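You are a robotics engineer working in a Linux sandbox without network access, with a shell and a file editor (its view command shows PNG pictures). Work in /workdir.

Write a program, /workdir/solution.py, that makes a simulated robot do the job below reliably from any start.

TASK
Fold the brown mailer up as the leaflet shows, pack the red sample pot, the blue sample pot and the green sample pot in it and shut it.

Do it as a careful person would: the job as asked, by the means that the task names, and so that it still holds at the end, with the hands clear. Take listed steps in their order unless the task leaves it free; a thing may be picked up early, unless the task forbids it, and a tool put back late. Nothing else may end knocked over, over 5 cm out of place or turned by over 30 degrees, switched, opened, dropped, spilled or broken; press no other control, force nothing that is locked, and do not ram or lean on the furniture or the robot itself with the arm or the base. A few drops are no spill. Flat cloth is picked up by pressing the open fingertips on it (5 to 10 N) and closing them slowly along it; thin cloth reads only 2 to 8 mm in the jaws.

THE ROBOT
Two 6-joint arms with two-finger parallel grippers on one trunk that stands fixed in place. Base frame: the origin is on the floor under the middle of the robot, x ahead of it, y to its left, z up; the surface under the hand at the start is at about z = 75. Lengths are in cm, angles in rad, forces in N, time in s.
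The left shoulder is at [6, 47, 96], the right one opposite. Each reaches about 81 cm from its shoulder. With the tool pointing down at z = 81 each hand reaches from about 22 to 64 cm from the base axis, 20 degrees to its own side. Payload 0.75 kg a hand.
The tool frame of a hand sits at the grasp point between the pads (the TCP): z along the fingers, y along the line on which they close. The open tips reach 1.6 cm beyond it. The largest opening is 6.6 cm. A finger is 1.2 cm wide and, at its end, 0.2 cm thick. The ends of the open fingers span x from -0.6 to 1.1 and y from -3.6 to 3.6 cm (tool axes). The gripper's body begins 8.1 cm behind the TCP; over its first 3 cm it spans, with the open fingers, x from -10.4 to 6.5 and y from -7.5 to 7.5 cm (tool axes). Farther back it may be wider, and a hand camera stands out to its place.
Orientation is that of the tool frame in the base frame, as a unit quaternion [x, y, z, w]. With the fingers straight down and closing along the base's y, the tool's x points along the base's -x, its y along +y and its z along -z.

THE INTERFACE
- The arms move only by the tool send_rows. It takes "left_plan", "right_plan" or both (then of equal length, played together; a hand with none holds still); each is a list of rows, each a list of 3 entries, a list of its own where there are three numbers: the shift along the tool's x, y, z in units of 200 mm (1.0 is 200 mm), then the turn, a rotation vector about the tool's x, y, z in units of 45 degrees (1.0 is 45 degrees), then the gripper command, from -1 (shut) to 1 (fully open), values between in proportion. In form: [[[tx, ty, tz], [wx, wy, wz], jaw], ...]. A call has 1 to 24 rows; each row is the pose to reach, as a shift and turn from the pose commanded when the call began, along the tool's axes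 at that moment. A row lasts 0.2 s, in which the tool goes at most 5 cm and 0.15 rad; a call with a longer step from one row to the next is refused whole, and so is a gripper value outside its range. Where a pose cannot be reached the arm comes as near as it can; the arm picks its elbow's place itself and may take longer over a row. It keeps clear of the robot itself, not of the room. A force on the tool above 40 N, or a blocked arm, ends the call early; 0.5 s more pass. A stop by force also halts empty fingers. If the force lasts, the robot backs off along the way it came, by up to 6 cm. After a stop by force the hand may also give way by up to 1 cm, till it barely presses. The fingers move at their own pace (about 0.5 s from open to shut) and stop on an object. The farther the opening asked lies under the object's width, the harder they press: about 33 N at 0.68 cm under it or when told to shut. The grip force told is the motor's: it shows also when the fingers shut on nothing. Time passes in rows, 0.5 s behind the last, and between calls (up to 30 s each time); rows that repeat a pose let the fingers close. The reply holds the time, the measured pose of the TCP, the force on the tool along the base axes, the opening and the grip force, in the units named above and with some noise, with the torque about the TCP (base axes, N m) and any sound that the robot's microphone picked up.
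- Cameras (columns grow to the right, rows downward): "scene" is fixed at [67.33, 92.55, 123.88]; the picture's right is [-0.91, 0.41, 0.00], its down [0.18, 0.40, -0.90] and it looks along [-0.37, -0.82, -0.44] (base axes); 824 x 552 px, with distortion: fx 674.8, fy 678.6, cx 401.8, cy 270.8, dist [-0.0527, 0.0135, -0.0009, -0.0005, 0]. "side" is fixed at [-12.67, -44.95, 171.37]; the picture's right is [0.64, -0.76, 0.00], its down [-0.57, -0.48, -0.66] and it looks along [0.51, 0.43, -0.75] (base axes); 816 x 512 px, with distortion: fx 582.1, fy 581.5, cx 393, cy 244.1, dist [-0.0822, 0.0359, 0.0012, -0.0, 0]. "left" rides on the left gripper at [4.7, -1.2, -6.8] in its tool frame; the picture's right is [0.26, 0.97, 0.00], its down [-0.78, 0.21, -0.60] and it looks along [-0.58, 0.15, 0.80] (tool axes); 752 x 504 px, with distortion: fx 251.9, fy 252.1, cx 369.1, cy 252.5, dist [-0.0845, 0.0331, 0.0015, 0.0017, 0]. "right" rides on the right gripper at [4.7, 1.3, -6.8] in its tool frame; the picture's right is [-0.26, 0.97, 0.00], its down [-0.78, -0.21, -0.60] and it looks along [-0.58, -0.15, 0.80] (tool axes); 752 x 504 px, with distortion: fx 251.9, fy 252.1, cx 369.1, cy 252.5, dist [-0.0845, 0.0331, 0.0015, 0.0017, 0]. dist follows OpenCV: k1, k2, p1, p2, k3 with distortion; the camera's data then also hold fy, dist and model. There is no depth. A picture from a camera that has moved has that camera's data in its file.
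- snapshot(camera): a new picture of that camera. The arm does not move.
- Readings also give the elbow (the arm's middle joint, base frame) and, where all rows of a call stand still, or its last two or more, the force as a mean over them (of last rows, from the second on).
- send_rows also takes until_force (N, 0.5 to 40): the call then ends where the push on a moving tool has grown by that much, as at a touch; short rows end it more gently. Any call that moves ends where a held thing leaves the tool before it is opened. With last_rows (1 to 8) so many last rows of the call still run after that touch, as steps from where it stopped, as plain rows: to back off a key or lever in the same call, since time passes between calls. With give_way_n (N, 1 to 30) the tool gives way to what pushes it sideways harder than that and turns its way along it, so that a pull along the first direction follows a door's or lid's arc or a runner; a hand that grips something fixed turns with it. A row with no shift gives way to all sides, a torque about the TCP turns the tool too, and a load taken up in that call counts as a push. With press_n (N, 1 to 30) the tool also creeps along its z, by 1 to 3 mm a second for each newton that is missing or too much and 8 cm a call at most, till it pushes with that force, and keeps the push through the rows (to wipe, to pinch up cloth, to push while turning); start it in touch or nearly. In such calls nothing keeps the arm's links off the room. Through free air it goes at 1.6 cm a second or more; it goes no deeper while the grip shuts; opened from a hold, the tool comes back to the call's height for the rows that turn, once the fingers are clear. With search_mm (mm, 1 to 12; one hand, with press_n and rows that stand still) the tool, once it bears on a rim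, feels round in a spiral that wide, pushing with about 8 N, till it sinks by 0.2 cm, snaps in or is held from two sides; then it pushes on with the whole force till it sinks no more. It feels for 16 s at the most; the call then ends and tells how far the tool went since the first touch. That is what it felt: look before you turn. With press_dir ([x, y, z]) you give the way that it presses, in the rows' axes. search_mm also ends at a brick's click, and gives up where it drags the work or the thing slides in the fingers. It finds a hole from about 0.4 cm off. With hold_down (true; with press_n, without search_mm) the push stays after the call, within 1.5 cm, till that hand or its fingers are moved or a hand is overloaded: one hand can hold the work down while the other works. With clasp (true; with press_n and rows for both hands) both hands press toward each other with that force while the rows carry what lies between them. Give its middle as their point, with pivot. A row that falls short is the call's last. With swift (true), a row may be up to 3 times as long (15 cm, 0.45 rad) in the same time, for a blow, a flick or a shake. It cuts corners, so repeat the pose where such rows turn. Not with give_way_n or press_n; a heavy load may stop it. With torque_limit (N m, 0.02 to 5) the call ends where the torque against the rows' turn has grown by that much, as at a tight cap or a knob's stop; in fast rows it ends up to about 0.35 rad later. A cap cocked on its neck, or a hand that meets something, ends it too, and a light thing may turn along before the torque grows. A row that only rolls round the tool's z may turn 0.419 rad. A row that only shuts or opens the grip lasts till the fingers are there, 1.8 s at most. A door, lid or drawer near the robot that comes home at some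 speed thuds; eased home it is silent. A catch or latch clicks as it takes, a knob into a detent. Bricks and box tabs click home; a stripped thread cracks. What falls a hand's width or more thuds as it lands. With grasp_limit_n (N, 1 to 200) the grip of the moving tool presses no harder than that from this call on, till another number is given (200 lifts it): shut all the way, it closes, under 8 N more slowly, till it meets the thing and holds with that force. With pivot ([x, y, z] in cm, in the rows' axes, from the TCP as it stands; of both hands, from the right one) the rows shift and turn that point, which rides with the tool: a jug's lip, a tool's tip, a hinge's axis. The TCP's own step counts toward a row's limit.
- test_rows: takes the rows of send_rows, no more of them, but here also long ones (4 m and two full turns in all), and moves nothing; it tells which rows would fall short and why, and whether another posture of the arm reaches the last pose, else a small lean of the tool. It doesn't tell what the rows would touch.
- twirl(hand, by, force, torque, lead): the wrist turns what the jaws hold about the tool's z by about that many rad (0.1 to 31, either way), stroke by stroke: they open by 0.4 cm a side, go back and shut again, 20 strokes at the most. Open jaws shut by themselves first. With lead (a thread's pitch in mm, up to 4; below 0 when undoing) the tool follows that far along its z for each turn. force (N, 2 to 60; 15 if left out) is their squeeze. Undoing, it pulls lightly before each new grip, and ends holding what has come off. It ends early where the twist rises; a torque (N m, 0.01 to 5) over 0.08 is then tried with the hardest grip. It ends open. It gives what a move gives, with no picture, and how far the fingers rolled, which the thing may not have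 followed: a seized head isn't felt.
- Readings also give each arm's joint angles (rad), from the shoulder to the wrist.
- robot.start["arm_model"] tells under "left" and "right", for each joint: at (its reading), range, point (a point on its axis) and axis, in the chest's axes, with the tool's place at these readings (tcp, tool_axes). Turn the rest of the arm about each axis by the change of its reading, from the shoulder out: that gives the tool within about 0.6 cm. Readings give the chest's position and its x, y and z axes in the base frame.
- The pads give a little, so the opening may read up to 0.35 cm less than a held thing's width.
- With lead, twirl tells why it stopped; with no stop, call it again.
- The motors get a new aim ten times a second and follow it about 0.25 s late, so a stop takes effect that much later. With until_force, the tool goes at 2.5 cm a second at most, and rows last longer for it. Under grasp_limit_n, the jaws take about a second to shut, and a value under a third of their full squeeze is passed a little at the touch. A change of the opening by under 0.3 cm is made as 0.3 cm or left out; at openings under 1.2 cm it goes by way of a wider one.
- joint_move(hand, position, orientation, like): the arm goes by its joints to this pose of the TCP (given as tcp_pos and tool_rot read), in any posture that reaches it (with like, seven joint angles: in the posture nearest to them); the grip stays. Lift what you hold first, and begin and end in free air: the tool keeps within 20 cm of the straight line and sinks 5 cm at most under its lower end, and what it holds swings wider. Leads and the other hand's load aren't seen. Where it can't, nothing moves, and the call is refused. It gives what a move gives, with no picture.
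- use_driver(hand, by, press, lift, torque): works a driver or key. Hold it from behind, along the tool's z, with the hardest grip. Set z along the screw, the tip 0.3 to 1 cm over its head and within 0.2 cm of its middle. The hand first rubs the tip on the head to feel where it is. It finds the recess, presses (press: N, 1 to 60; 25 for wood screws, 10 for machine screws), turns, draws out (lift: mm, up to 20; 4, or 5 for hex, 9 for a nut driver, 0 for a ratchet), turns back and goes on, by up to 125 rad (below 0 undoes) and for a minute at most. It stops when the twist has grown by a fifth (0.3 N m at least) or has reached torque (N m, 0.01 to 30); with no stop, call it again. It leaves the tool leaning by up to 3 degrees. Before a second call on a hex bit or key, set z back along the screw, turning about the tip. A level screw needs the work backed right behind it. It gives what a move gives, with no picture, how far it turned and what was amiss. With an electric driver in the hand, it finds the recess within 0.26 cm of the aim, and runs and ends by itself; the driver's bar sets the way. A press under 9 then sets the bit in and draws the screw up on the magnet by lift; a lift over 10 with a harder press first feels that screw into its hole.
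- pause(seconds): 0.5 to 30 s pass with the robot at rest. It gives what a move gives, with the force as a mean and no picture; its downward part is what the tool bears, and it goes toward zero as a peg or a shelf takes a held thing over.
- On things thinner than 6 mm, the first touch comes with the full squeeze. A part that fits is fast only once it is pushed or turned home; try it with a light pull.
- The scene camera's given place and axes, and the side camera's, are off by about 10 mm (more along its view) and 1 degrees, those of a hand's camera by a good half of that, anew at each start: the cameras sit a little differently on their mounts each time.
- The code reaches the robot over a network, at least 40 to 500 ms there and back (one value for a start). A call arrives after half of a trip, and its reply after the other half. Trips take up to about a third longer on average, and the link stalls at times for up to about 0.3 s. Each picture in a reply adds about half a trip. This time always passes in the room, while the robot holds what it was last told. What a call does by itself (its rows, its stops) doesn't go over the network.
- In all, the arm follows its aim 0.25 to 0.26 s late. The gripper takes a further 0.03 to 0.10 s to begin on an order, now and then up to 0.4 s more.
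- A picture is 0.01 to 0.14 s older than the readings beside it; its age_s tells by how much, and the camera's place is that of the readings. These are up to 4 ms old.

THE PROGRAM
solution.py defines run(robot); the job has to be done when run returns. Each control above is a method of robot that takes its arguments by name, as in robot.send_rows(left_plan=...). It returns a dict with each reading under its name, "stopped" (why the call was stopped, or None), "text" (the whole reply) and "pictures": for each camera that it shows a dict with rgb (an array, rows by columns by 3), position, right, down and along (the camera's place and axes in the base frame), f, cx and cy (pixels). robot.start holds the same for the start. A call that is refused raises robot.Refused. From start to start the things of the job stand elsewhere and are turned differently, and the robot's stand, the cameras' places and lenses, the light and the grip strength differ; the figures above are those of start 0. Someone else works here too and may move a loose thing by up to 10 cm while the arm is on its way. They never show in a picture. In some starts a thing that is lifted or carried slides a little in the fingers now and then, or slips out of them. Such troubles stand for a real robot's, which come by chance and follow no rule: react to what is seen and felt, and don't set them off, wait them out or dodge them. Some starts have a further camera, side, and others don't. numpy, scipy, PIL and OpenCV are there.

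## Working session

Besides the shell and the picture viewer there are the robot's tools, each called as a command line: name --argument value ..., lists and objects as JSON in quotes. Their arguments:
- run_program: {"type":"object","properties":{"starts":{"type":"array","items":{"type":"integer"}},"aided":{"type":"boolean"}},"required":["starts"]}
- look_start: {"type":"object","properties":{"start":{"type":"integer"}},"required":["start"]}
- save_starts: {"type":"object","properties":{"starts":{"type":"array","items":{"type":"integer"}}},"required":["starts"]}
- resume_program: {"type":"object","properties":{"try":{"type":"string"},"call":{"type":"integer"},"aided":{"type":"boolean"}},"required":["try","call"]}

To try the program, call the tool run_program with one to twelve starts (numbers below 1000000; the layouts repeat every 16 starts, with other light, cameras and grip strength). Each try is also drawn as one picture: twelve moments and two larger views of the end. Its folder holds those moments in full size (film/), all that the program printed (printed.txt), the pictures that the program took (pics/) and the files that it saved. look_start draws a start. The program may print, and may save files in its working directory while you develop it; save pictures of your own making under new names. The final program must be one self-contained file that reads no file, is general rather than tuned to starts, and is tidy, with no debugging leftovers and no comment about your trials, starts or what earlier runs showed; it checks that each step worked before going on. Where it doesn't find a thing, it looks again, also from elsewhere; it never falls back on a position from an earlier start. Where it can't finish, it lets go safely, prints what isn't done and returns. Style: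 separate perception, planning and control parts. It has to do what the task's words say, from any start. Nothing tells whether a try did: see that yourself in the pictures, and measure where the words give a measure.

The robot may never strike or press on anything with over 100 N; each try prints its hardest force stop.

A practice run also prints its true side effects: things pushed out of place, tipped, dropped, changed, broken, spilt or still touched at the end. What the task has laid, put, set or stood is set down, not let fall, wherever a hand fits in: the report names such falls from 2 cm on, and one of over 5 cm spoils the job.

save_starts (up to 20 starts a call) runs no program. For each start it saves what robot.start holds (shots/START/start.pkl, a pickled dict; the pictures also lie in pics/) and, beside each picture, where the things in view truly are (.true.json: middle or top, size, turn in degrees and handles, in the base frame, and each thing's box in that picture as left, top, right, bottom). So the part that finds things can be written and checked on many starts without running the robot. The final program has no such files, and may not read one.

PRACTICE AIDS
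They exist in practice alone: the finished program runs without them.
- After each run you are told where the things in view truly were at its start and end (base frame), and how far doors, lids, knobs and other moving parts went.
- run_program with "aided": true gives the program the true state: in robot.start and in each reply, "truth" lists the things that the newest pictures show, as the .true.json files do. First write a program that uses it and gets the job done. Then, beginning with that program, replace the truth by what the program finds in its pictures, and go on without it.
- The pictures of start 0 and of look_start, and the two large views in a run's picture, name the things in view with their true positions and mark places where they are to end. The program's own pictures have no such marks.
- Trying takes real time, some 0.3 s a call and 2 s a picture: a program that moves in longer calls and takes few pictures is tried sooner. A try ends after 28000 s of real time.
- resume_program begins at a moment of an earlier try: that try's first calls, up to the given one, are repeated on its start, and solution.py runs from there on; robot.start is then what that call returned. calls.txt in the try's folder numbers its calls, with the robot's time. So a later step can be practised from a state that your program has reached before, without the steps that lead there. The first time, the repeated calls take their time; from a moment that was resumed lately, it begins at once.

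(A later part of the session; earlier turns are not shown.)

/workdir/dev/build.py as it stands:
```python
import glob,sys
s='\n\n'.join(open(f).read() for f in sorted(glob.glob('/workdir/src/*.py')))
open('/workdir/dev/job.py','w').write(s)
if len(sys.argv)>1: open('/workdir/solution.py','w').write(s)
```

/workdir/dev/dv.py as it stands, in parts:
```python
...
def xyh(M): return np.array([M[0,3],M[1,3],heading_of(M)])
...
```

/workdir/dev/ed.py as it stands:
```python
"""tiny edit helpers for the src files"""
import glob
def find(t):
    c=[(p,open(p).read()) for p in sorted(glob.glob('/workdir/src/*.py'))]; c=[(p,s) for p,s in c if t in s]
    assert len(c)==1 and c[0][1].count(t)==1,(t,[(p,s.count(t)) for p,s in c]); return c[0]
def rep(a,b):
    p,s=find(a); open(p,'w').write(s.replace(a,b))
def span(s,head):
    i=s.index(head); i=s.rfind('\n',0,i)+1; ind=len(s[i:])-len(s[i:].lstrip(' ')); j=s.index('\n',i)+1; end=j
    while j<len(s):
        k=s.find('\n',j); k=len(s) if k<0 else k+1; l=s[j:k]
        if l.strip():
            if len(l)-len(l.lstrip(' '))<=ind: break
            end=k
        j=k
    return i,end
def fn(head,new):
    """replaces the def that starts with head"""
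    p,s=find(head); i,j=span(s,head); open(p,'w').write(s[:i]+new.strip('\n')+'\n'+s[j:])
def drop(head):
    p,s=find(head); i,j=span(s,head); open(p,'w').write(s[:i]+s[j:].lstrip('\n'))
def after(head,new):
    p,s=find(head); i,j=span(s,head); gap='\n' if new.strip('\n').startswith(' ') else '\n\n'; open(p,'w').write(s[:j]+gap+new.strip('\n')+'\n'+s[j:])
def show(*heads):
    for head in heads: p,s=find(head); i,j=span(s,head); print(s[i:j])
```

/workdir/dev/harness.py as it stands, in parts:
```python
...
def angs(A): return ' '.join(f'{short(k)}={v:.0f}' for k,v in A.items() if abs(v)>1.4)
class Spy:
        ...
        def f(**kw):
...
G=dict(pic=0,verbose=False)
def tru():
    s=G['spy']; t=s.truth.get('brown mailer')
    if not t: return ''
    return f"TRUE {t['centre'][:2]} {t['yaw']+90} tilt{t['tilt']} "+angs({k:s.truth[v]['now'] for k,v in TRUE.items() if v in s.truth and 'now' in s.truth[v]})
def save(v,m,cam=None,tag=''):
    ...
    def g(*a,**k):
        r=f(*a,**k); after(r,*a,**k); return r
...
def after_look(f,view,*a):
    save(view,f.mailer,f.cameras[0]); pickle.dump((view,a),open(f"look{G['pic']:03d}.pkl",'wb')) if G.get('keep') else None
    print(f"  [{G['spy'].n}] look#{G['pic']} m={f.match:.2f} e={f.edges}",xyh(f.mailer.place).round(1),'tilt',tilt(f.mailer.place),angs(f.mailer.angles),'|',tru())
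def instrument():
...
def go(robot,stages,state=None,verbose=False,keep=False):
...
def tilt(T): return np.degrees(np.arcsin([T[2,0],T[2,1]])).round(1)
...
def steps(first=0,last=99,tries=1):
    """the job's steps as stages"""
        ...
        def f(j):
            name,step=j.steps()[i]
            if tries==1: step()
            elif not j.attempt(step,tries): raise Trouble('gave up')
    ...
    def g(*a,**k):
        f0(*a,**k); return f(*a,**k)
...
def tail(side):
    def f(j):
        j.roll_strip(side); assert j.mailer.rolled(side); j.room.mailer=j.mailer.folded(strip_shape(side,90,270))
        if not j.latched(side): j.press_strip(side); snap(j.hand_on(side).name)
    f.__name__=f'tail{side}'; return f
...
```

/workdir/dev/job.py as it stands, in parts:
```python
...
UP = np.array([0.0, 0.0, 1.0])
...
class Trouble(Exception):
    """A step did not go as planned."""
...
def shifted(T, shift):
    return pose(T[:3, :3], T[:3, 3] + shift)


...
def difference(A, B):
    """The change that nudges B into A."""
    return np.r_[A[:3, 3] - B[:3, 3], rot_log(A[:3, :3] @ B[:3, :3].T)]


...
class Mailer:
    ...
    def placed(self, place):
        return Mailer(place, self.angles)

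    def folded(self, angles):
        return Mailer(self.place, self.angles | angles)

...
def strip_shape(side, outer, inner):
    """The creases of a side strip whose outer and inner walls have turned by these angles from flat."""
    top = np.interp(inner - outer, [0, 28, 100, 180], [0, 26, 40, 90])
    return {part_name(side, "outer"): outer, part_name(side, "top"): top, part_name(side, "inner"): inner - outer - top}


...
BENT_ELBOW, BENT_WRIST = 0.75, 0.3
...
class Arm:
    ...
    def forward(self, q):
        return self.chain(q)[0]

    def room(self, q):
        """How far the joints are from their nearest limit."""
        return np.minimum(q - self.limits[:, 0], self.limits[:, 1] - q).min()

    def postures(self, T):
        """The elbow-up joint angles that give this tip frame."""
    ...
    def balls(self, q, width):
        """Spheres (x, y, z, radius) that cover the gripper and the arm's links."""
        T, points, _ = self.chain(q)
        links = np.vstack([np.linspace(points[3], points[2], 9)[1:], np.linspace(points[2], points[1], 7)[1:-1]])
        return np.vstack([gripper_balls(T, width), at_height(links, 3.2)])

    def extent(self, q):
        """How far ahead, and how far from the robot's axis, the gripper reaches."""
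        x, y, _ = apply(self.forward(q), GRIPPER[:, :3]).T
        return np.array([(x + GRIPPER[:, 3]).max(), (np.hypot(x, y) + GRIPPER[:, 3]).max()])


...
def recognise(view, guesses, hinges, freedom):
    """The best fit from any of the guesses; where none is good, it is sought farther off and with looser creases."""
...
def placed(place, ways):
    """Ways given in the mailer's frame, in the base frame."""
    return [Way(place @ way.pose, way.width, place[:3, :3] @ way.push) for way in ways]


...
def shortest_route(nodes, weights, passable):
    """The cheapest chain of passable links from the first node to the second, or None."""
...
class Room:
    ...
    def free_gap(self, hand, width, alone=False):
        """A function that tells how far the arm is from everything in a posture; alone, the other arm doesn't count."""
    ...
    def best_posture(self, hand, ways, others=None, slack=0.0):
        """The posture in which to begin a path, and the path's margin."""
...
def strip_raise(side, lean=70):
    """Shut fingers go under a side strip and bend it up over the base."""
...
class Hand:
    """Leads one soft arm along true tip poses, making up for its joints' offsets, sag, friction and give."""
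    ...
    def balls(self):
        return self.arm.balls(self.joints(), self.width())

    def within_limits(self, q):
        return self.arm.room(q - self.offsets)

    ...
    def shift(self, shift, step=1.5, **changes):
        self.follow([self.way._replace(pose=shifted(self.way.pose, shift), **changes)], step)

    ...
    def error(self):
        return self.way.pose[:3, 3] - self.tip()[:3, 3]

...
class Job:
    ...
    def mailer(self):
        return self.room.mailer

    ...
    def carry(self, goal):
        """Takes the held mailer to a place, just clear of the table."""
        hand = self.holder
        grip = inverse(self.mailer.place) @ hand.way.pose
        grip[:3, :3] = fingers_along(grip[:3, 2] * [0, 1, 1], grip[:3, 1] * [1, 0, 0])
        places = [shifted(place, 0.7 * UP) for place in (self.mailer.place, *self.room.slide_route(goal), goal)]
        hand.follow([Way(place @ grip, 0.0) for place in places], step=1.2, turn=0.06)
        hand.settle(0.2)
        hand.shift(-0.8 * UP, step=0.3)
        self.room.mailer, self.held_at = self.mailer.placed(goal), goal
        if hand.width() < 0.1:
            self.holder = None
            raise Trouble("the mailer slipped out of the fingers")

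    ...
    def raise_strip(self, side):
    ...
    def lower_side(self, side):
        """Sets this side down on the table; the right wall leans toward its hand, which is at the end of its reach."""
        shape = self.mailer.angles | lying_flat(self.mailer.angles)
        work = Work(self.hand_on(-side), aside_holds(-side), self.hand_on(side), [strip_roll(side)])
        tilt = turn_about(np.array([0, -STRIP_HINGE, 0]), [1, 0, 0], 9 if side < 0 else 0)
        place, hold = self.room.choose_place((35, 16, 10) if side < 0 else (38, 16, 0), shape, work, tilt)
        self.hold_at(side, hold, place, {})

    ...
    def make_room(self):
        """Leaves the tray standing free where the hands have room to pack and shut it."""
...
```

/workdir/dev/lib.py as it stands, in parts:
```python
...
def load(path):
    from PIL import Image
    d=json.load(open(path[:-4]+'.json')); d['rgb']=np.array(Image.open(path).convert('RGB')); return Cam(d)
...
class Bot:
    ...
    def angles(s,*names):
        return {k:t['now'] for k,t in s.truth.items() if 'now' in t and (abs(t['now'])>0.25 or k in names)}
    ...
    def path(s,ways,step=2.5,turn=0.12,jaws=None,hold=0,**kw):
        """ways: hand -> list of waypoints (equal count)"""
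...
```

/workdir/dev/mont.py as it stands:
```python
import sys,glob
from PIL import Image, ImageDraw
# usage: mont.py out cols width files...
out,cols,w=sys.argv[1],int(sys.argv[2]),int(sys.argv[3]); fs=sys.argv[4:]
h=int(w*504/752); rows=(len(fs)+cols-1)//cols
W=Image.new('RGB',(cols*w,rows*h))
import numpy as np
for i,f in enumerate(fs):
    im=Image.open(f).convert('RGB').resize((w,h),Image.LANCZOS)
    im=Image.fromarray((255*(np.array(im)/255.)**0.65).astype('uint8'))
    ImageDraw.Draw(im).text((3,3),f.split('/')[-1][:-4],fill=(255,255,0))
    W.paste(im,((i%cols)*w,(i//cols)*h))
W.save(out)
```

resume_program --try "059_start3" --call 321 --aided true

```text
start 3: the program ran to its end; ended at 792 s after 75 calls; force stops 0; side effects: mailer front is still touched; picture: runs/060_start3/film.png
truly, at the start (base frame, cm): brown mailer middle [41.7, 22.1, 75.1], turned -90.0 degrees; red sample pot middle [27.2, -13.0, 77.2], turned -84.0 degrees; brown mailer inside top [42.1, 22.1, 75.3], turned -90.0 degrees; blue sample pot middle [34.6, -12.2, 77.2], turned -84.0 degrees; green sample pot middle [42.1, -11.4, 77.2], turned -84.0 degrees; sample board middle [34.6, -12.2, 75.2], turned -84.0 degrees; brown mailer front wall middle [32.7, 22.1, 75.1], turned to 0.0 degrees (shut 90.0, open 0.0); brown mailer left front ear middle [32.7, 33.7, 75.1], turned to -0.0 degrees (shut 90.0, open 0.0); brown mailer right inner wall middle [41.7, 2.7, 75.1], turned to 0.0 degrees (shut 90.0, open 0.0); brown mailer right front ear middle [32.8, 10.4, 75.1], turned to -0.0 degrees (shut 90.0, open 0.0); brown mailer left outer wall middle [41.6, 34.6, 75.1], turned to -0.0 degrees (shut 90.0, open 0.0); brown mailer right outer wall middle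 [41.7, 9.6, 75.1], turned to -0.0 degrees (shut 90.0, open 0.0); brown mailer right wall top middle [41.7, 6.1, 75.1], turned to 0.0 degrees (shut 90.0, open 0.0); brown mailer back wall middle [50.7, 22.1, 75.1], turned to -0.0 degrees (shut 90.0, open 0.0); brown mailer left wall top middle [41.6, 38.1, 75.1], turned to 0.0 degrees (shut 90.0, open 0.0); old toothbrush middle [48.0, -31.0, 75.8], turned -86.0 degrees
truly, at the end (base frame, cm): brown mailer middle [34.8, 13.4, 76.9], turned -92.0 degrees; red sample pot middle [27.2, -13.0, 77.2], turned -84.0 degrees; brown mailer inside top [35.2, 13.4, 77.1], turned -92.0 degrees; blue sample pot middle [34.6, -12.2, 77.2], turned -84.0 degrees; green sample pot middle [42.1, -11.4, 77.2], turned -84.0 degrees; brown mailer front wall middle [28.8, 13.0, 80.0], turned to 89.8 degrees (shut 90.0, open 0.0); brown mailer right front ear middle [31.2, 4.1, 78.2], turned to 89.5 degrees (shut 90.0, open 0.0); brown mailer left front ear middle [31.7, 21.5, 81.5], turned to 96.1 degrees (shut 90.0, open 0.0); brown mailer right inner wall middle [34.4, 4.3, 78.5], turned to 98.9 degrees (shut 90.0, open 0.0); brown mailer right wall top middle [34.4, 3.4, 81.4], turned to 80.3 degrees (shut 90.0, open 0.0); brown mailer right outer wall middle [34.4, 3.6, 78.3], turned to 89.6 degrees (shut 90.0, open 0.0); brown mailer back wall middle [40.6, 12.6, 80.0], turned to 90.8 degrees (shut 90.0, open 0.0); brown mailer right back ear middle [37.7, 3.9, 78.1], turned to 89.6 degrees (shut 90.0, open 0.0); brown mailer left back ear middle [38.3, 21.3, 81.5], turned to 95.5 degrees (shut 90.0, open 0.0); brown mailer lid middle [40.5, 10.9, 88.7], turned to -0.5 degrees (shut 90.0, open 0.0); brown mailer left lid wing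 middle [40.9, 21.2, 90.8], turned to -0.8 degrees (shut 90.0, open 0.0)
truly, parts that move: brown mailer front wall turns from 90 (shut) to 0 (open) degrees: 0 at the start, 0 to 90.3 on the way, 89.8 at the end; brown mailer left front ear turns from 90 (shut) to 0 (open) degrees: -0 at the start, -0 to 163.1 on the way, 96.1 at the end; brown mailer right inner wall turns from 90 (shut) to 0 (open) degrees: 0 at the start, 0 to 109.7 on the way, 98.9 at the end; brown mailer right front ear turns from 90 (shut) to 0 (open) degrees: -0 at the start, -0 to 95.6 on the way, 89.5 at the end; brown mailer left outer wall turns from 90 (shut) to 0 (open) degrees: -0 at the start, -0 to 0.6 on the way, 0.1 at the end; brown mailer right outer wall turns from 90 (shut) to 0 (open) degrees: -0 at the start, -0 to 90.3 on the way, 89.6 at the end; brown mailer right wall top turns from 90 (shut) to 0 (open) degrees: 0 at the start, 0 to 81.5 on the way, 80.3 at the end; brown mailer back wall turns from 90 (shut) to 0 (open) degrees: -0 at the start, -0 to 90.9 on the way, 90.8 at the end
```

```bash
cd /workdir && cat runs/060_start3/log.txt | cut -c1-270
```

```text
  place [34.48 13.59 -1.77]
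  [338] grip F=33 r tip [-5.9  0.9  3.5] err [ 0.  -0.1  0. ] felt [-0. -1. -1.] w 0.19
  [346] look#1 m=1.00 e=219 [34.6 14.3 -1.3] tilt [ 0.5 14.3] front=102 back=88 lbe=8 lfe=7 rbe=95 rfe=92 ro=90 rt=90 ri=90 | TRUE [34.8, 14.3] -2.0 tilt14 front=90 back=88 lbe=5 lfe=5 rbe=90 rfe=90 ro=90 rt=81 ri=98
  [353] look#2 m=1.00 e=246 [34.3 13.1 -1.6] tilt [-0.1  7.6] front=102 back=88 lbe=8 lfe=7 rbe=95 rfe=92 ro=90 rt=90 ri=90 | TRUE [34.4, 13.1] -2.0 tilt8 front=90 back=88 lbe=5 lfe=5 rbe=90 rfe=90 ro=90 rt=81 ri=99
  [361] look#3 m=1.00 e=214 [34.6 13.4 -1.2] tilt [-0.4 12.4] front=102 back=89 lbe=8 lfe=7 rbe=95 rfe=92 ro=90 rt=90 ri=90 | TRUE [34.7, 13.4] -2.0 tilt12 front=90 back=88 lbe=5 lfe=5 rbe=90 rfe=90 ro=90 rt=81 ri=99
  [368] pinched F=1.5 l tip [5.5 6.9 2.6] err [-0.5 -0.2  0.1] felt [-1. -0.  0.] w 1.03
  [376] look#4 m=0.99 e=201 [34.6 13.6 -1.4] tilt [-1.2 12.1] front=102 back=92 lbe=94 lfe=7 rbe=95 rfe=92 ro=90 rt=90 ri=90 | TRUE [34.7, 13.5] -2.0 tilt12 front=90 back=91 lbe=96 lfe=5 rbe=90 rfe=90 ro=90 rt=80 ri=99
== step7 done: call 377 t=749 cpu=1
  [386] pinched F=0.8 l tip [-5.2  6.8  2.4] err [ 0.2 -0.1  0.3] felt [ 0. -1. -1.] w 1.03
  [393] look#5 m=0.99 e=216 [34.6 13.5 -1.3] tilt [-1.5 11.4] front=87 back=92 lbe=94 lfe=92 rbe=95 rfe=92 ro=90 rt=90 ri=90 | TRUE [34.8, 13.4] -2.0 tilt11 front=90 back=91 lbe=96 lfe=96 rbe=90 rfe=90 ro=90 rt=80 ri=99
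== step8 done: call 394 t=788 cpu=0
FAILED j.raise_strip(1) Trouble('no free way for the left arm') ['raise_strip:1963', 'reach:1617', 'begin:1611', 'travel:1595', 'route:908']
   TRUE [34.8, 13.4] -2.0 tilt11 front=90 back=91 lbe=96 lfe=96 rbe=90 rfe=90 ro=90 rt=80 ri=99
```

```bash
cd /workdir && cat dev/dv.py | head -60; cat > tmp/q1.py <<'EOF'
import sys; sys.path.insert(0,'/workdir/dev')
from dv import *
j,n,T=pickle.load(open('/workdir/runs/060_start3/fail.pkl','rb'))
h=j.left; print(h.q, h.arm.forward(h.q)[:3,3], j.mailer.place[:3,3])
for lean in (70,66,74):
    ways=placed(j.mailer.place,strip_raise(1,lean)); q,m=j.room.best_posture(h,ways,j.right.balls()); print(lean,q,m)
    gap=j.room.free_gap(h,0.0); print(' gap',gap(h.q),gap(q),h.arm.extent(q),h.arm.extent(h.q))
    for s in np.linspace(0,1,11): print('  %.1f'%gap(h.q+(q-h.q)*s),end='')
    print()
for k in (1,2,3):
    v,a=pickle.load(open(f'/workdir/runs/060_start3/look00{k}.pkl','rb')); f=recognise(v,*a); print(a[0][0].place[:3,3],tilt(a[0][0].place) if 0 else '',f.mailer.place[:3,3],f.spread[:6])
print(j.held_at[:3,3])
EOF
python3 tmp/q1.py
```

```text
"""development helpers"""
import sys,pickle,json,glob,time,os
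sys.path.insert(0,'/workdir/dev')
from job import *
np.set_printoptions(precision=2,suppress=True,linewidth=170)
def start(i): return pickle.load(open(f'/workdir/shots/{i}/start.pkl','rb'))
def truth(i):
    T={}
    for f in glob.glob(f'/workdir/shots/{i}/pics/*.true.json'):
        for t in json.load(open(f))['things']: T[t['name']]=t
    return T
def true_place(t): return on_table(*t['centre'][:2],t['yaw']+90)
def xyh(M): return np.array([M[0,3],M[1,3],heading_of(M)])
def montage(ims,cols,width,path='/workdir/tmp/m.png'):
    ims=[cv2.resize(np.clip(i,0,255).astype(np.uint8),(width,int(width*ims[0].shape[0]/ims[0].shape[1])),interpolation=cv2.INTER_AREA) for i in ims]
    while len(ims)%cols: ims.append(ims[0]*0)
    cv2.imwrite(path,np.vstack([np.hstack(ims[i:i+cols]) for i in range(0,len(ims),cols)])[...,::-1])
def draw(v,m,cam=None,wire=True):
    cam=v.camera if cam is None else cam
    im=np.ascontiguousarray(np.clip(v.rgb*min(2.5,150/v.white),0,255).astype(np.uint8))
    if wire:
        for n,p in PANELS.items():
            c=in_front(apply(inverse(cam)@m.frames[n],at_height(p.corners,0)))
            if len(c)>2: cv2.polylines(im,[np.round(v.project(c,np.eye(4))*8).astype(np.int32)],True,(0,200,255),1,cv2.LINE_AA,3)
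    _,W,p,n=outline(v,m,cam); e,ok=card_edges(v,p,n,3)
    for q,o in zip(p,ok): cv2.circle(im,tuple((q*8).astype(int)),9,(0,255,0) if o else (255,0,0),-1,cv2.LINE_AA,3)
    return im
def near(ways,angles,lim=0.8,rmin=0.0):
    """closest panel per gripper part"""
    m=Mailer(np.eye(4),angles); trees={n:cKDTree(m.points([n])) for n in PANELS}; out=[]
    for i,w in enumerate(ways):
        b=gripper_balls(w.pose,w.width); k=np.arange(len(b)); parts={'f+':(GRIPPER[:,4]>0)&(b[:,3]>rmin),'f-':(GRIPPER[:,4]<0)&(b[:,3]>rmin),'rail':(k>=FINGER_BALLS)&(k<FINGER_BALLS+14),'cam':(k>=FINGER_BALLS+14)&(k<FINGER_BALLS+18),'dum':(k>=FINGER_BALLS+18)&(k<FINGER_BALLS+23),'wr':k>=FINGER_BALLS+23}
        s=[f'{p}/{n}:{g:.1f}' for p,sel in parts.items() for n,t in trees.items() if (g:=(t.query(b[sel,:3])[0]-b[sel,3]).min()-0.15)<lim]
        if s: print(i,*s)
def why(room,hand,ways,others=None):
    """components of a path's margin, for each posture"""
    for q in hand.arm.postures(ways[0].pose):
        c=np.full(5,99.); q0=q; msg=''
        for i,way in enumerate([ways[0],*subdivide(ways[0],ways[1:],5.0,0.3)]):
            f=hand.posture(way.pose,q)
            if f is None or np.abs(f-q).max()>0.9: msg=f'breaks at {i}: {q} -> {hand.arm.postures(way.pose)}'; break
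            q=f; b=hand.arm.balls(q,way.width)
            c=np.minimum(c,[15*hand.within_limits(q),7*abs(q[4])-0.5,room.fixed_gap(b,False),room.FAR-(b[:,0]+b[:,3]).max(),99 if others is None else room.ball_gap(b,others)])
        print('  ',hand.name,q0.round(1),'lim/sing/fixed/far/other',c.round(1),msg[:150])
[ 0.19 -0.22  2.26  0.81  1.02 -0.74] [32.95 28.45 96.6 ] [34.62 13.51 76.64]
70 [-0.32  0.52  2.29 -2.09 -1.17  0.37] 2.144595661993691
 gap 8.949963124113463 2.701156121933461 [41.81 69.75] [41.9 56.3]
  8.9  10.2  9.6  12.7  12.2  11.6  10.3  8.3  6.1  3.5  2.7
66 [-0.29  0.47  2.3  -2.11 -1.11  0.42] 2.8768895255877283
 gap 8.949963124113463 2.60337254066603 [41.82 69.03] [41.9 56.3]
  8.9  10.3  9.6  12.8  12.5  12.0  10.8  8.9  6.6  3.4  2.6
74 [-0.35  0.57  2.27 -2.07 -1.22  0.33] 1.4049342960177995
 gap 8.949963124113463 2.780702557675667 [41.81 70.39] [41.9 56.3]
  8.9  10.1  9.6  12.5  11.9  11.1  9.7  7.7  5.6  3.7  2.8Traceback (most recent call last):
  File "/workdir/tmp/q1.py", line 11, in <module>
    v,a=pickle.load(open(f'/workdir/runs/060_start3/look00{k}.pkl','rb')); f=recognise(v,*a); print(a[0][0].place[:3,3],tilt(a[0][0].place) if 0 else '',f.mailer.place[:3,3],f.spread[:6])
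                                                                                                                                                                              ~~~~~~~~^^^^
KeyError: slice(None, 6, None)
```

```bash
cd /workdir && cat > tmp/e1.py <<'EOF'
import sys; sys.path.insert(0,'/workdir/dev')
from ed import *
fn('def route(self, hand, goal, width):','''
    def route(self, hand, goal, width):
        """Postures that lead the arm to the goal through free air, with as much room to spare as can be had."""
        arm, gap = hand.arm, self.free_gap(hand, width)
        ends = [(arm.forward(q)[:3, 3], gap(q)) for q in (hand.q, goal)]
        farthest = np.max([(self.FAR, self.NEAR), arm.extent(hand.q) + 1, arm.extent(goal) + 1], 0)

        def clear(q, care):
            tip = arm.forward(q)[:3, 3]
            needed = min(4 * care, *(room - 0.3 + 0.2 * care * np.linalg.norm(tip - end) for end, room in ends))
            return gap(q) > needed and np.all(arm.extent(q) < farthest + 5 * (1 - care))

        def passable(a, b, care):
            count = int(np.abs(b - a) @ [55, 50, 45, 14, 22, 12] / 3) + 2
            return all(clear(a + (b - a) * share, care) for share in (np.arange(1, count) * 0.618) % 1)

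        if passable(hand.q, goal, 1.0):
            return [goal]
        nodes, chance = [], np.random.default_rng(0)
        for q in (hand.q, goal):
            T = arm.forward(q)
            for rise, back in ((6, 0), (12, 0), (22, 0), (0, 7), (6, 7), (14, 10)):
                nodes += arm.postures(shifted(T, rise * UP - back * T[:3, 2]))
            for lift, bend in ((0.2, 0.1), (0.5, 0.45), (0.8, 0.7), (1.1, 0.9), (0.8, 0.3), (1.3, 0.7)):
                nodes += [np.r_[q[:3] + [0, -lift, bend], wrist[3:]] for wrist in (hand.q, goal)]
        for spread, care in ((0.5, 1.0), (1.0, 0.85), (1.0, 0.65), (1.5, 0.4)):
            shares = chance.uniform(size=(60, 1))
            nodes += list(hand.q + (goal - hand.q) * shares + [0, -0.25, -0.15, 0, 0, 0]
                          + spread * chance.normal(size=(60, 6)) * [0.3, 0.35, 0.35, 0.5, 0.5, 0.5])
            free = [q for q in nodes if hand.within_limits(q) > 0.05 and abs(q[4]) > BENT_WRIST and clear(q, care)]
            route = shortest_route([hand.q, goal, *free], np.array([2, 2, 2, 1, 1, 0.7]), partial(passable, care=care))
            if route:
                return route
        raise Trouble(f"no free way for the {hand.name} arm")
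''')
EOF
python3 tmp/e1.py; python3 dev/build.py
sed -i "s/{t\['centre'\]\[:2\]} {t/{t['centre']} {t/; s/xyh(f.mailer.place).round(1),'tilt'/xyh(f.mailer.place).round(1),'z%.1f'%(f.mailer.place[2,3]+0.15),'tilt'/" dev/harness.py
cat > tmp/q1.py <<'EOF'
import sys; sys.path.insert(0,'/workdir/dev')
from dv import *
j,n,T=pickle.load(open('/workdir/runs/060_start3/fail.pkl','rb'))
h=j.left
ways=placed(j.mailer.place,strip_raise(1,70)); q,m=j.room.best_posture(h,ways,j.right.balls())
for s in np.linspace(0,1,11): print(h.arm.extent(h.q+(q-h.q)*s),end='')
t=time.time(); print(j.room.route(h,q,0.0),time.time()-t)
for k in (1,2,3):
    v,a=pickle.load(open(f'/workdir/runs/060_start3/look00{k}.pkl','rb')); f=recognise(v,*a); print(a[0][0].place[:3,3],f.mailer.place[:3,3],np.degrees(difference(f.mailer.place,j.held_at)[3:]))
print(j.held_at[:3,3])
EOF
python3 tmp/q1.py; sed -n 235,275p src/c_see.py
```

```text
[41.9 56.3][44.28 60.56][46.15 65.06][47.49 68.56][48.79 70.99][51.17 72.7 ][52.1  73.24][50.94 72.58][48.1  70.76][45.62 69.02][41.81 69.75][array([-0.21, -0.12,  2.28, -1.62, -0.75,  0.23]), array([-0.32,  0.52,  2.29, -2.09, -1.17,  0.37])] 1.2749760150909424
[34.48 13.59 77.09] [34.65 14.28 78.31] [ 1.27 -0.49  0.43]
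[34.48 13.59 77.09] [34.28 13.11 76.26] [-5.37  0.28  0.2 ]
[34.48 13.59 77.09] [34.58 13.41 77.08] [-0.56  0.39  0.61]
[34.48 13.59 77.09]
    match = min(agreement(view, mailer, camera) for view, camera in zip(views, cameras))
    return Fit(mailer, cameras, match, hits, dict(zip(hinges, spread[6:])) | {"place": spread[:3].max()})


def agreement(view, mailer, camera):
    """The share of the model's silhouette, and of the card close round it, on which the picture agrees."""
    mask = silhouette(view, mailer, camera)
    outside = cv2.distanceTransform(1 - mask, cv2.DIST_L2, 3)
    core = cv2.erode(mask, np.ones((5, 5), np.uint8))
    label = in_front(apply(inverse(camera) @ mailer.frames["lid"], at_height(LABEL, 0)))
    if len(label) > 2 and apply(inverse(mailer.frames["lid"]), camera[:3, 3])[2] < 0:
        cv2.fillPoly(core, [np.round(view.project(label, np.eye(4))).astype(np.int32)], 0)
    core = core > 0
    right = np.sum(core & view.card)
    return right / (right + np.sum(core & view.bare) + np.sum(view.card & (outside > 2.5) & (outside < 15)) + 1)


def search_mailer(view, guess, span, turn, step):
    """Slides and turns the model over the table till it covers the most brown."""
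    evidence = cv2.GaussianBlur(view.card.astype(np.float32) - view.bare, (0, 0), 2)
    points = guess.points(rims=False)[::3] - guess.place[:3, 3]
    steps = np.arange(-span, span + 0.01, step)
    centres = guess.place[:3, 3] + at_height(np.stack(np.meshgrid(steps, steps), -1).reshape(-1, 2), 0)
    best = (-np.inf, None)
    for angle in np.arange(-turn, turn + 0.01, 4 * step):
        R = rot_z(np.radians(angle))
        scores = sample(evidence, view.project(centres[:, None] + points @ R.T)).mean(1)
        if scores.max() > best[0]:
            best = (scores.max(), pose(R @ guess.place[:3, :3], centres[scores.argmax()]))
    return guess.placed(best[1])


def recognise(view, guesses, hinges, freedom):
    """The best fit from any of the guesses; where none is good, it is sought farther off and with looser creases."""
    def best(fits):
        return max(enumerate(fits), key=lambda pair: pair[1].match - 0.003 * (pair[0] > 0))[1]
    fit = best([fit_mailer([view], guess, hinges, freedom) for guess in guesses])
    if fit.match < 0.97:
        moved = [search_mailer(view, guess, span=14, turn=40, step=1.25) for guess in guesses]
        fit = best([fit, *(fit_mailer([view], guess, hinges, freedom) for guess in moved)])
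    if fit.match < 0.97:
```

```bash
cd /workdir && cat > tmp/e1.py <<'EOF'
import sys; sys.path.insert(0,'/workdir/dev')
from ed import *
rep('''        hand.shift(-0.8 * UP, step=0.3)
''','''        hand.shift(-0.8 * UP, step=0.3)
        hand.settle(0.35)
''')
EOF
python3 tmp/e1.py; python3 dev/build.py
cat >> dev/harness.py <<'EOF'
_settle=job.Hand.settle
def settle(h,tol=0.12):
    e0=h.error(); n=G['spy'].n; _settle(h,tol); who=sys._getframe(1).f_code.co_name
    if who in ('carry','tow','put_pot','take_pot') and G.get('settles',True) or np.linalg.norm(h.error())>0.3: print(f'  [{n}] settle {who} {e0.round(1)} -> {h.error().round(1)} in {G["spy"].n-n}')
job.Hand.settle=settle
EOF
cat > solution.py <<'EOF'
import sys; sys.path.insert(0,'/workdir/dev')
from harness import *
def run(robot):
    go(robot,['j.raise_strip(1)','j.lower_side(1)',loud,tail(1),calm,'j.make_room()']+steps(10,12,2),state='/workdir/runs/060_start3/s394.pkl',keep=True)
EOF
```

```text
(no output)
```

resume_program --try "060_start3" --call 394 --aided true

```text
start 3: the program ran to its end; ended at 927 s after 66 calls; force stops 0; side effects: mailer front is still touched; picture: runs/061_start3/film.png
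truly, at the start (base frame, cm): brown mailer middle [41.7, 22.1, 75.1], turned -90.0 degrees; red sample pot middle [27.2, -13.0, 77.2], turned -84.0 degrees; brown mailer inside top [42.1, 22.1, 75.3], turned -90.0 degrees; blue sample pot middle [34.6, -12.2, 77.2], turned -84.0 degrees; green sample pot middle [42.1, -11.4, 77.2], turned -84.0 degrees; sample board middle [34.6, -12.2, 75.2], turned -84.0 degrees; brown mailer front wall middle [32.7, 22.1, 75.1], turned to 0.0 degrees (shut 90.0, open 0.0); brown mailer left front ear middle [32.7, 33.7, 75.1], turned to -0.0 degrees (shut 90.0, open 0.0); brown mailer right inner wall middle [41.7, 2.7, 75.1], turned to 0.0 degrees (shut 90.0, open 0.0); brown mailer right front ear middle [32.8, 10.4, 75.1], turned to -0.0 degrees (shut 90.0, open 0.0); brown mailer left outer wall middle [41.6, 34.6, 75.1], turned to -0.0 degrees (shut 90.0, open 0.0); brown mailer right outer wall middle [41.7, 9.6, 75.1], turned to -0.0 degrees (shut 90.0, open 0.0); brown mailer right wall top middle [41.7, 6.1, 75.1], turned to 0.0 degrees (shut 90.0, open 0.0); brown mailer back wall middle [50.7, 22.1, 75.1], turned to -0.0 degrees (shut 90.0, open 0.0); brown mailer left wall top middle [41.6, 38.1, 75.1], turned to 0.0 degrees (shut 90.0, open 0.0); old toothbrush middle [48.0, -31.0, 75.8], turned -86.0 degrees
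truly, at the end (base frame, cm): brown mailer middle [34.8, 13.4, 75.1], turned -90.0 degrees; red sample pot middle [27.2, -13.0, 77.2], turned -84.0 degrees; brown mailer inside top [35.2, 13.4, 75.3], turned -90.0 degrees; blue sample pot middle [34.6, -12.2, 77.2], turned -84.0 degrees; green sample pot middle [42.1, -11.4, 77.2], turned -84.0 degrees; brown mailer front wall middle [28.9, 13.4, 78.3], turned to 89.8 degrees (shut 90.0, open 0.0); brown mailer right front ear middle [31.5, 4.4, 78.2], turned to 89.5 degrees (shut 90.0, open 0.0); brown mailer right inner wall middle [34.8, 4.8, 78.5], turned to 99.1 degrees (shut 90.0, open 0.0); brown mailer right wall top middle [34.8, 4.4, 81.5], turned to 80.2 degrees (shut 90.0, open 0.0); brown mailer right outer wall middle [34.8, 4.1, 78.3], turned to 89.6 degrees (shut 90.0, open 0.0); brown mailer right back ear middle [38.0, 4.4, 78.1], turned to 89.5 degrees (shut 90.0, open 0.0); brown mailer back wall middle [40.6, 13.4, 78.3], turned to 90.6 degrees (shut 90.0, open 0.0); brown mailer left front ear middle [31.5, 22.4, 78.2], turned to 89.5 degrees (shut 90.0, open 0.0); brown mailer lid middle [40.6, 13.4, 87.2], turned to -0.1 degrees (shut 90.0, open 0.0); brown mailer left inner wall middle [34.8, 23.8, 82.4], turned to 38.8 degrees (shut 90.0, open 0.0); brown mailer left back ear middle [38.0, 22.5, 78.1], turned to 89.0 degrees (shut 90.0, open 0.0)
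truly, parts that move: brown mailer front wall turns from 90 (shut) to 0 (open) degrees: 0 at the start, 0 to 90.5 on the way, 89.8 at the end; brown mailer left front ear turns from 90 (shut) to 0 (open) degrees: -0 at the start, -0 to 163.1 on the way, 89.5 at the end; brown mailer right inner wall turns from 90 (shut) to 0 (open) degrees: 0 at the start, 0 to 99.1 on the way, 99.1 at the end; brown mailer right front ear turns from 90 (shut) to 0 (open) degrees: -0 at the start, -0 to 89.5 on the way, 89.5 at the end; brown mailer left outer wall turns from 90 (shut) to 0 (open) degrees: -0 at the start, -0 to 90.5 on the way, 51.9 at the end; brown mailer right outer wall turns from 90 (shut) to 0 (open) degrees: -0 at the start, -0 to 89.6 on the way, 89.6 at the end; brown mailer right wall top turns from 90 (shut) to 0 (open) degrees: 0 at the start, 0 to 80.8 on the way, 80.2 at the end; brown mailer back wall turns from 90 (shut) to 0 (open) degrees: -0 at the start, -0 to 90.9 on the way, 90.6 at the end
```

```bash
cd /workdir && cat runs/061_start3/log.txt | cut -c1-270
```

```text
  [409] look#1 m=0.99 e=280 [34.8 14.  -1.2] z76.9 tilt [0.7 9.5] front=87 back=93 lbe=94 lfe=92 lo=57 lt=24 rbe=95 rfe=92 ro=90 rt=90 ri=90 | TRUE [34.8, 13.3, 76.8] -2.0 tilt10 front=90 back=91 lbe=96 lfe=96 lo=52 lt=27 li=2 rbe=90 rfe=90 ro=90 rt=80 ri=99
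== j.raise_strip(1) done: call 410 t=830 cpu=2
  place [34.78 14.02 -1.21]
  [411] settle carry [-0.   0.  -0.5] -> [0.1 0.1 0.2] in 3
  [415] settle carry [ 0.1  0.1 -0.1] -> [ 0.1  0.1 -0.1] in 0
  [425] grip F=34 r tip [-5.8 -2.9  3.6] err [-0.1 -0.1 -0.1] felt [-0. -0. -0.] w 0.19
  [426] settle carry [ 0.1 -0.   0.5] -> [-0.  -0.2 -0.2] in 3
  [430] settle carry [-0.3 -0.5 -1.3] -> [-0.1 -0.1 -0.3] in 2
  [435] look#2 m=0.98 e=190 [34.7 13.9 -1.2] z75.3 tilt [-0.3 -1.7] front=87 back=93 lbe=94 lfe=92 lo=57 lt=24 rbe=95 rfe=92 ro=90 rt=90 ri=90 | TRUE [34.9, 13.1, 75.2] -1.0 tilt0 front=90 back=91 lbe=95 lfe=96 lo=50 lt=27 rbe=90 rfe=90 ro=90 rt=80 ri=99
== j.lower_side(1) done: call 436 t=871 cpu=0
== loud done: call 437 t=872 cpu=0
  [438] change l tip [-5.6 10.3 25.7] err [ 0.   0.1 -0.3] felt [-0.  0.  1.] w 1.37
  [441] reach l tip [ 1.1 16.1  9. ] err [-0.1  0.  -0.1] felt [ 2. -0. -9.] w 1.34
  [444] roll_stri l tip [0.6 8.2 4. ] err [0.4 0.1 0.4] felt [-0.  1. -5.] w 3.67
  [446] roll_stri l tip [0.6 7.9 3.5] err [ 0.4  1.1 -0.8] felt [  6.  -1. -19.] w 1.8
  [448] roll_stri l tip [0.5 8.  3.3] err [ 0.2 -0.1  0. ] felt [-1.  1. -3.] w 1.92
  [449] roll_stri l tip [0.4 8.  3.3] err [ 0.1 -0.1  0. ] felt [-0.  0. -7.] w 1.92
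  [450] roll_stri l tip [0.3 8.  3.3] err [0. 0. 0.] felt [-0.  0. -3.] w 1.92
   hand rot err [ 0.1 -0.1 -0.2] fit tilt [-0.3 -1.7] z 75.1 w 3.02 0.5
   TRUE [34.7, 13.5, 75.1] 0.0 tilt0 front=90 back=91 lbe=90 lfe=90 lo=89 lt=92 li=61 rbe=90 rfe=90 ro=90 rt=80 ri=99
  [453] let_go l tip [0.4 7.8 3.4] err [-0.1  0.1 -0.1] felt [ 0.  0. -0.] w 3.02
  [454] change l tip [0.4 7.8 3.5] err [-0.1  0.1 -0.1] felt [ 1. -0. -3.] w 6.34
  [455] shift l tip [-1.7  8.1  9. ] err [-0.   0.1  0. ] felt [ 1. -0. -2.] w 6.31
  [456] change l tip [-1.8  8.2  9. ] err [ 0.1 -0.1  0. ] felt [ 0. -0. -2.] w 6.6
  [459] look#4 m=1.00 e=301 [34.9 13.5  0.7] z75.1 tilt [0.6 0. ] front=88 back=90 lbe=94 lfe=92 lo=53 lt=34 li=55 rbe=95 rfe=92 ro=90 rt=90 ri=90 | TRUE [34.8, 13.4, 75.1] 0.0 tilt0 front=90 back=91 lbe=89 lfe=90 lo=52 lt=58 li=39 rbe=90 rfe=90 ro=90 rt=80 ri=99
FAILED <function tail.<locals>.f at 0x7f2e62490ea0> AssertionError() []
   TRUE [34.8, 13.4, 75.1] 0.0 tilt0 front=90 back=91 lbe=89 lfe=90 lo=52 lt=58 li=39 rbe=90 rfe=90 ro=90 rt=80 ri=99
```

```bash
cd /workdir && python3 dev/mont.py tmp/m.png 2 752 runs/061_start3/o001.jpg runs/061_start3/o002.jpg
```

```text
(no output)
```

View /workdir/tmp/m.png

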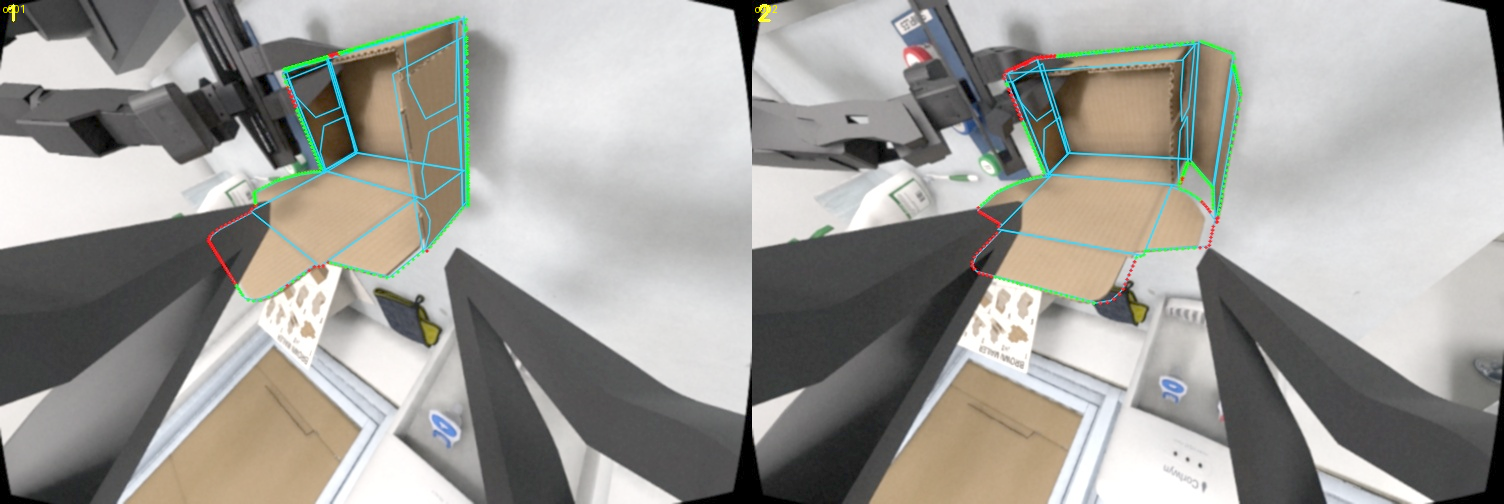

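```bash
cd /workdir && cat > tmp/q1.py <<'EOF'
import sys; sys.path.insert(0,'/workdir/dev')
from harness import *
for run,k in (('061',1),('061',2),('061',4),('055',9),('055',10),('055',11),('054',4),('054',5)):
    v,(g,h,fr)=pickle.load(open(f'/workdir/runs/{run}_start3/look{k:03d}.pkl','rb'))
    side=-1 if run=='054' else 1
    print(run,k,xyh(g[0].place),h)
    for sg in (15,6,3,1.5):
        gg=g if len(g)>1 else [g[0].folded(strip_shape(side,52,82))]
        gg=[m.folded({'front':89}) for m in gg]
        hh={'back':5,'front':3}|{n:sg for n in strip_shape(side,0,0)}
        f=recognise(v,gg,hh,fr); print('   ',sg,xyh(f.mailer.place),'z%.1f'%f.mailer.place[2,3],tilt(f.mailer.place),f.edges,'%.3f'%f.match,angs({n:f.mailer.angles[n] for n in hh}))
EOF
python3 tmp/q1.py; grep -h "look#9\|look#1[01]" runs/055_start3/log.txt | sed 's/.*TRUE//'
```

```text
061 1 [34.62 13.51 -1.27] {'back': 5, 'front': 3, 'left outer': 15, 'left top': 15, 'left inner': 15}
    15 [34.78 14.02 -1.2 ] z76.8 [0.8 9.5] 280 0.986 back=93 front=87 lo=57 lt=24
    6 [34.78 14.02 -1.2 ] z76.8 [0.8 9.5] 279 0.986 back=93 front=87 lo=57 lt=24
    3 [34.78 14.02 -1.21] z76.8 [0.7 9.6] 280 0.986 back=93 front=87 lo=57 lt=24
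    1.5 [34.76 13.35 -1.31] z76.5 [ 0.2 10.2] 242 0.989 back=91 front=87 lo=52 lt=26 li=3
061 2 [34.78 14.02 -1.21] {'back': 5, 'front': 3}
    15 [34.73 13.32 -0.68] z74.8 [-0.9  0.4] 256 0.996 back=91 front=89 lo=50 lt=27 li=3
    6 [34.73 13.32 -0.75] z74.8 [-0.8  0.3] 257 0.996 back=91 front=89 lo=49 lt=27 li=4
    3 [34.72 13.32 -0.68] z74.8 [-0.8  0.3] 258 0.996 back=91 front=89 lo=50 lt=26 li=4
    1.5 [34.74 13.32 -0.71] z74.7 [-0.5  0.3] 255 0.996 back=91 front=89 lo=50 lt=26 li=3
061 4 [34.67 13.9  -1.24] {'back': 5, 'front': 3, 'left outer': 15, 'left top': 15, 'left inner': 15}
    15 [34.94 13.53  0.69] z74.9 [0.7 0. ] 302 0.999 back=90 front=88 lo=53 lt=34 li=55
    6 [34.95 13.53  0.68] z74.9 [0.6 0.1] 302 0.999 back=90 front=88 lo=53 lt=34 li=57
    3 [34.95 13.53  0.71] z75.0 [0.1 0.2] 289 0.999 back=90 front=87 lo=52 lt=37 li=59
    1.5 [34.96 13.54  0.67] z75.0 [-0.1  0.2] 259 0.999 back=91 front=88 lo=52 lt=39 li=60
055 9 [34.68 13.77 -0.07] {'back': 5, 'left outer': 15, 'left top': 15, 'left inner': 15}
    15 [34.61 14.09  0.2 ] z76.9 [-1.8 11.8] 251 0.992 back=90 front=88 lo=54 lt=25 li=7
    6 [34.61 14.09  0.2 ] z76.9 [-1.8 11.9] 249 0.992 back=90 front=89 lo=54 lt=27 li=5
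    3 [34.62 14.09  0.21] z76.9 [-1.7 11.9] 251 0.992 back=90 front=88 lo=54 lt=27 li=4
    1.5 [34.62 14.08  0.24] z76.9 [-1.5 11.9] 251 0.992 back=90 front=88 lo=54 lt=26 li=3
055 10 [34.61 14.1   0.2 ] {'back': 5}
    15 [34.72 12.35  0.43] z75.4 [-4.7  1.3] 353 0.991 back=89 front=89 lo=50 lt=29 li=5
    6 [34.73 12.35  0.42] z75.4 [-4.7  1.3] 346 0.991 back=89 front=89 lo=50 lt=29 li=5
    3 [34.73 12.36  0.41] z75.4 [-4.7  1.3] 348 0.991 back=89 front=89 lo=50 lt=28 li=5
    1.5 [34.71 12.39  0.4 ] z75.4 [-4.7  1.3] 356 0.991 back=89 front=89 lo=50 lt=28 li=5
055 11 [34.61 14.1   0.2 ] {'back': 5}
    15 [34.36 13.74  0.45] z74.7 [-0.9  0.2] 365 0.989 back=89 front=90 lo=49 lt=34
    6 [34.36 13.75  0.45] z74.7 [-0.9  0.2] 366 0.989 back=89 front=90 lo=50 lt=32
    3 [34.35 13.76  0.47] z74.8 [-1.   0.2] 366 0.989 back=89 front=90 lo=50 lt=30 li=3
    1.5 [34.35 13.79  0.49] z74.8 [-1.   0.3] 366 0.989 back=89 front=90 lo=50 lt=28 li=4
054 4 [34.6  14.45 -0.68] {'back': 5, 'right outer': 15, 'right top': 15, 'right inner': 15}
    15 [34.66 14.4  -0.82] z77.4 [-3.  -9.7] 294 0.996 back=84 front=89 ro=53 rt=19 ri=16
    6 [34.63 14.38 -0.94] z77.5 [-3.2 -9.7] 257 0.996 back=84 front=89 ro=53 rt=28 ri=6
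    3 [34.65 14.36 -0.88] z77.4 [-3.1 -9.8] 252 0.996 back=84 front=89 ro=53 rt=29 ri=5
    1.5 [34.68 14.34 -0.8 ] z77.4 [-2.9 -9.8] 245 0.996 back=84 front=89 ro=54 rt=28 ri=5
054 5 [34.64 14.29 -0.83] {'back': 5}
    15 [34.44 14.24 -0.9 ] z76.3 [-0.3  8.5] 235 0.999 back=83 front=89 ro=50 rt=32 ri=4
    6 [34.44 14.24 -0.93] z76.3 [-0.3  8.5] 236 0.999 back=83 front=89 ro=50 rt=30 ri=6
    3 [34.42 14.23 -0.93] z76.3 [-0.4  8.4] 246 0.999 back=83 front=89 ro=51 rt=29 ri=6
    1.5 [34.45 14.23 -1.01] z76.3 [0.1 8.4] 231 0.999 back=83 front=89 ro=52 rt=28 ri=5
 [34.8, 13.7] -1.0 tilt12 front=87 back=90 lbe=97 lfe=94 lo=52 lt=32 li=2 rbe=90 rfe=90 ro=90 rt=77 ri=102
 [34.8, 12.1] 0.0 tilt4 front=86 back=88 lbe=97 lfe=94 lo=50 lt=32 li=2 rbe=90 rfe=90 ro=90 rt=76 ri=103
 [34.5, 13.5] 0.0 tilt0 front=90 back=88 lbe=97 lfe=94 lo=49 lt=32 li=2 rbe=90 rfe=90 ro=90 rt=76 ri=103
```

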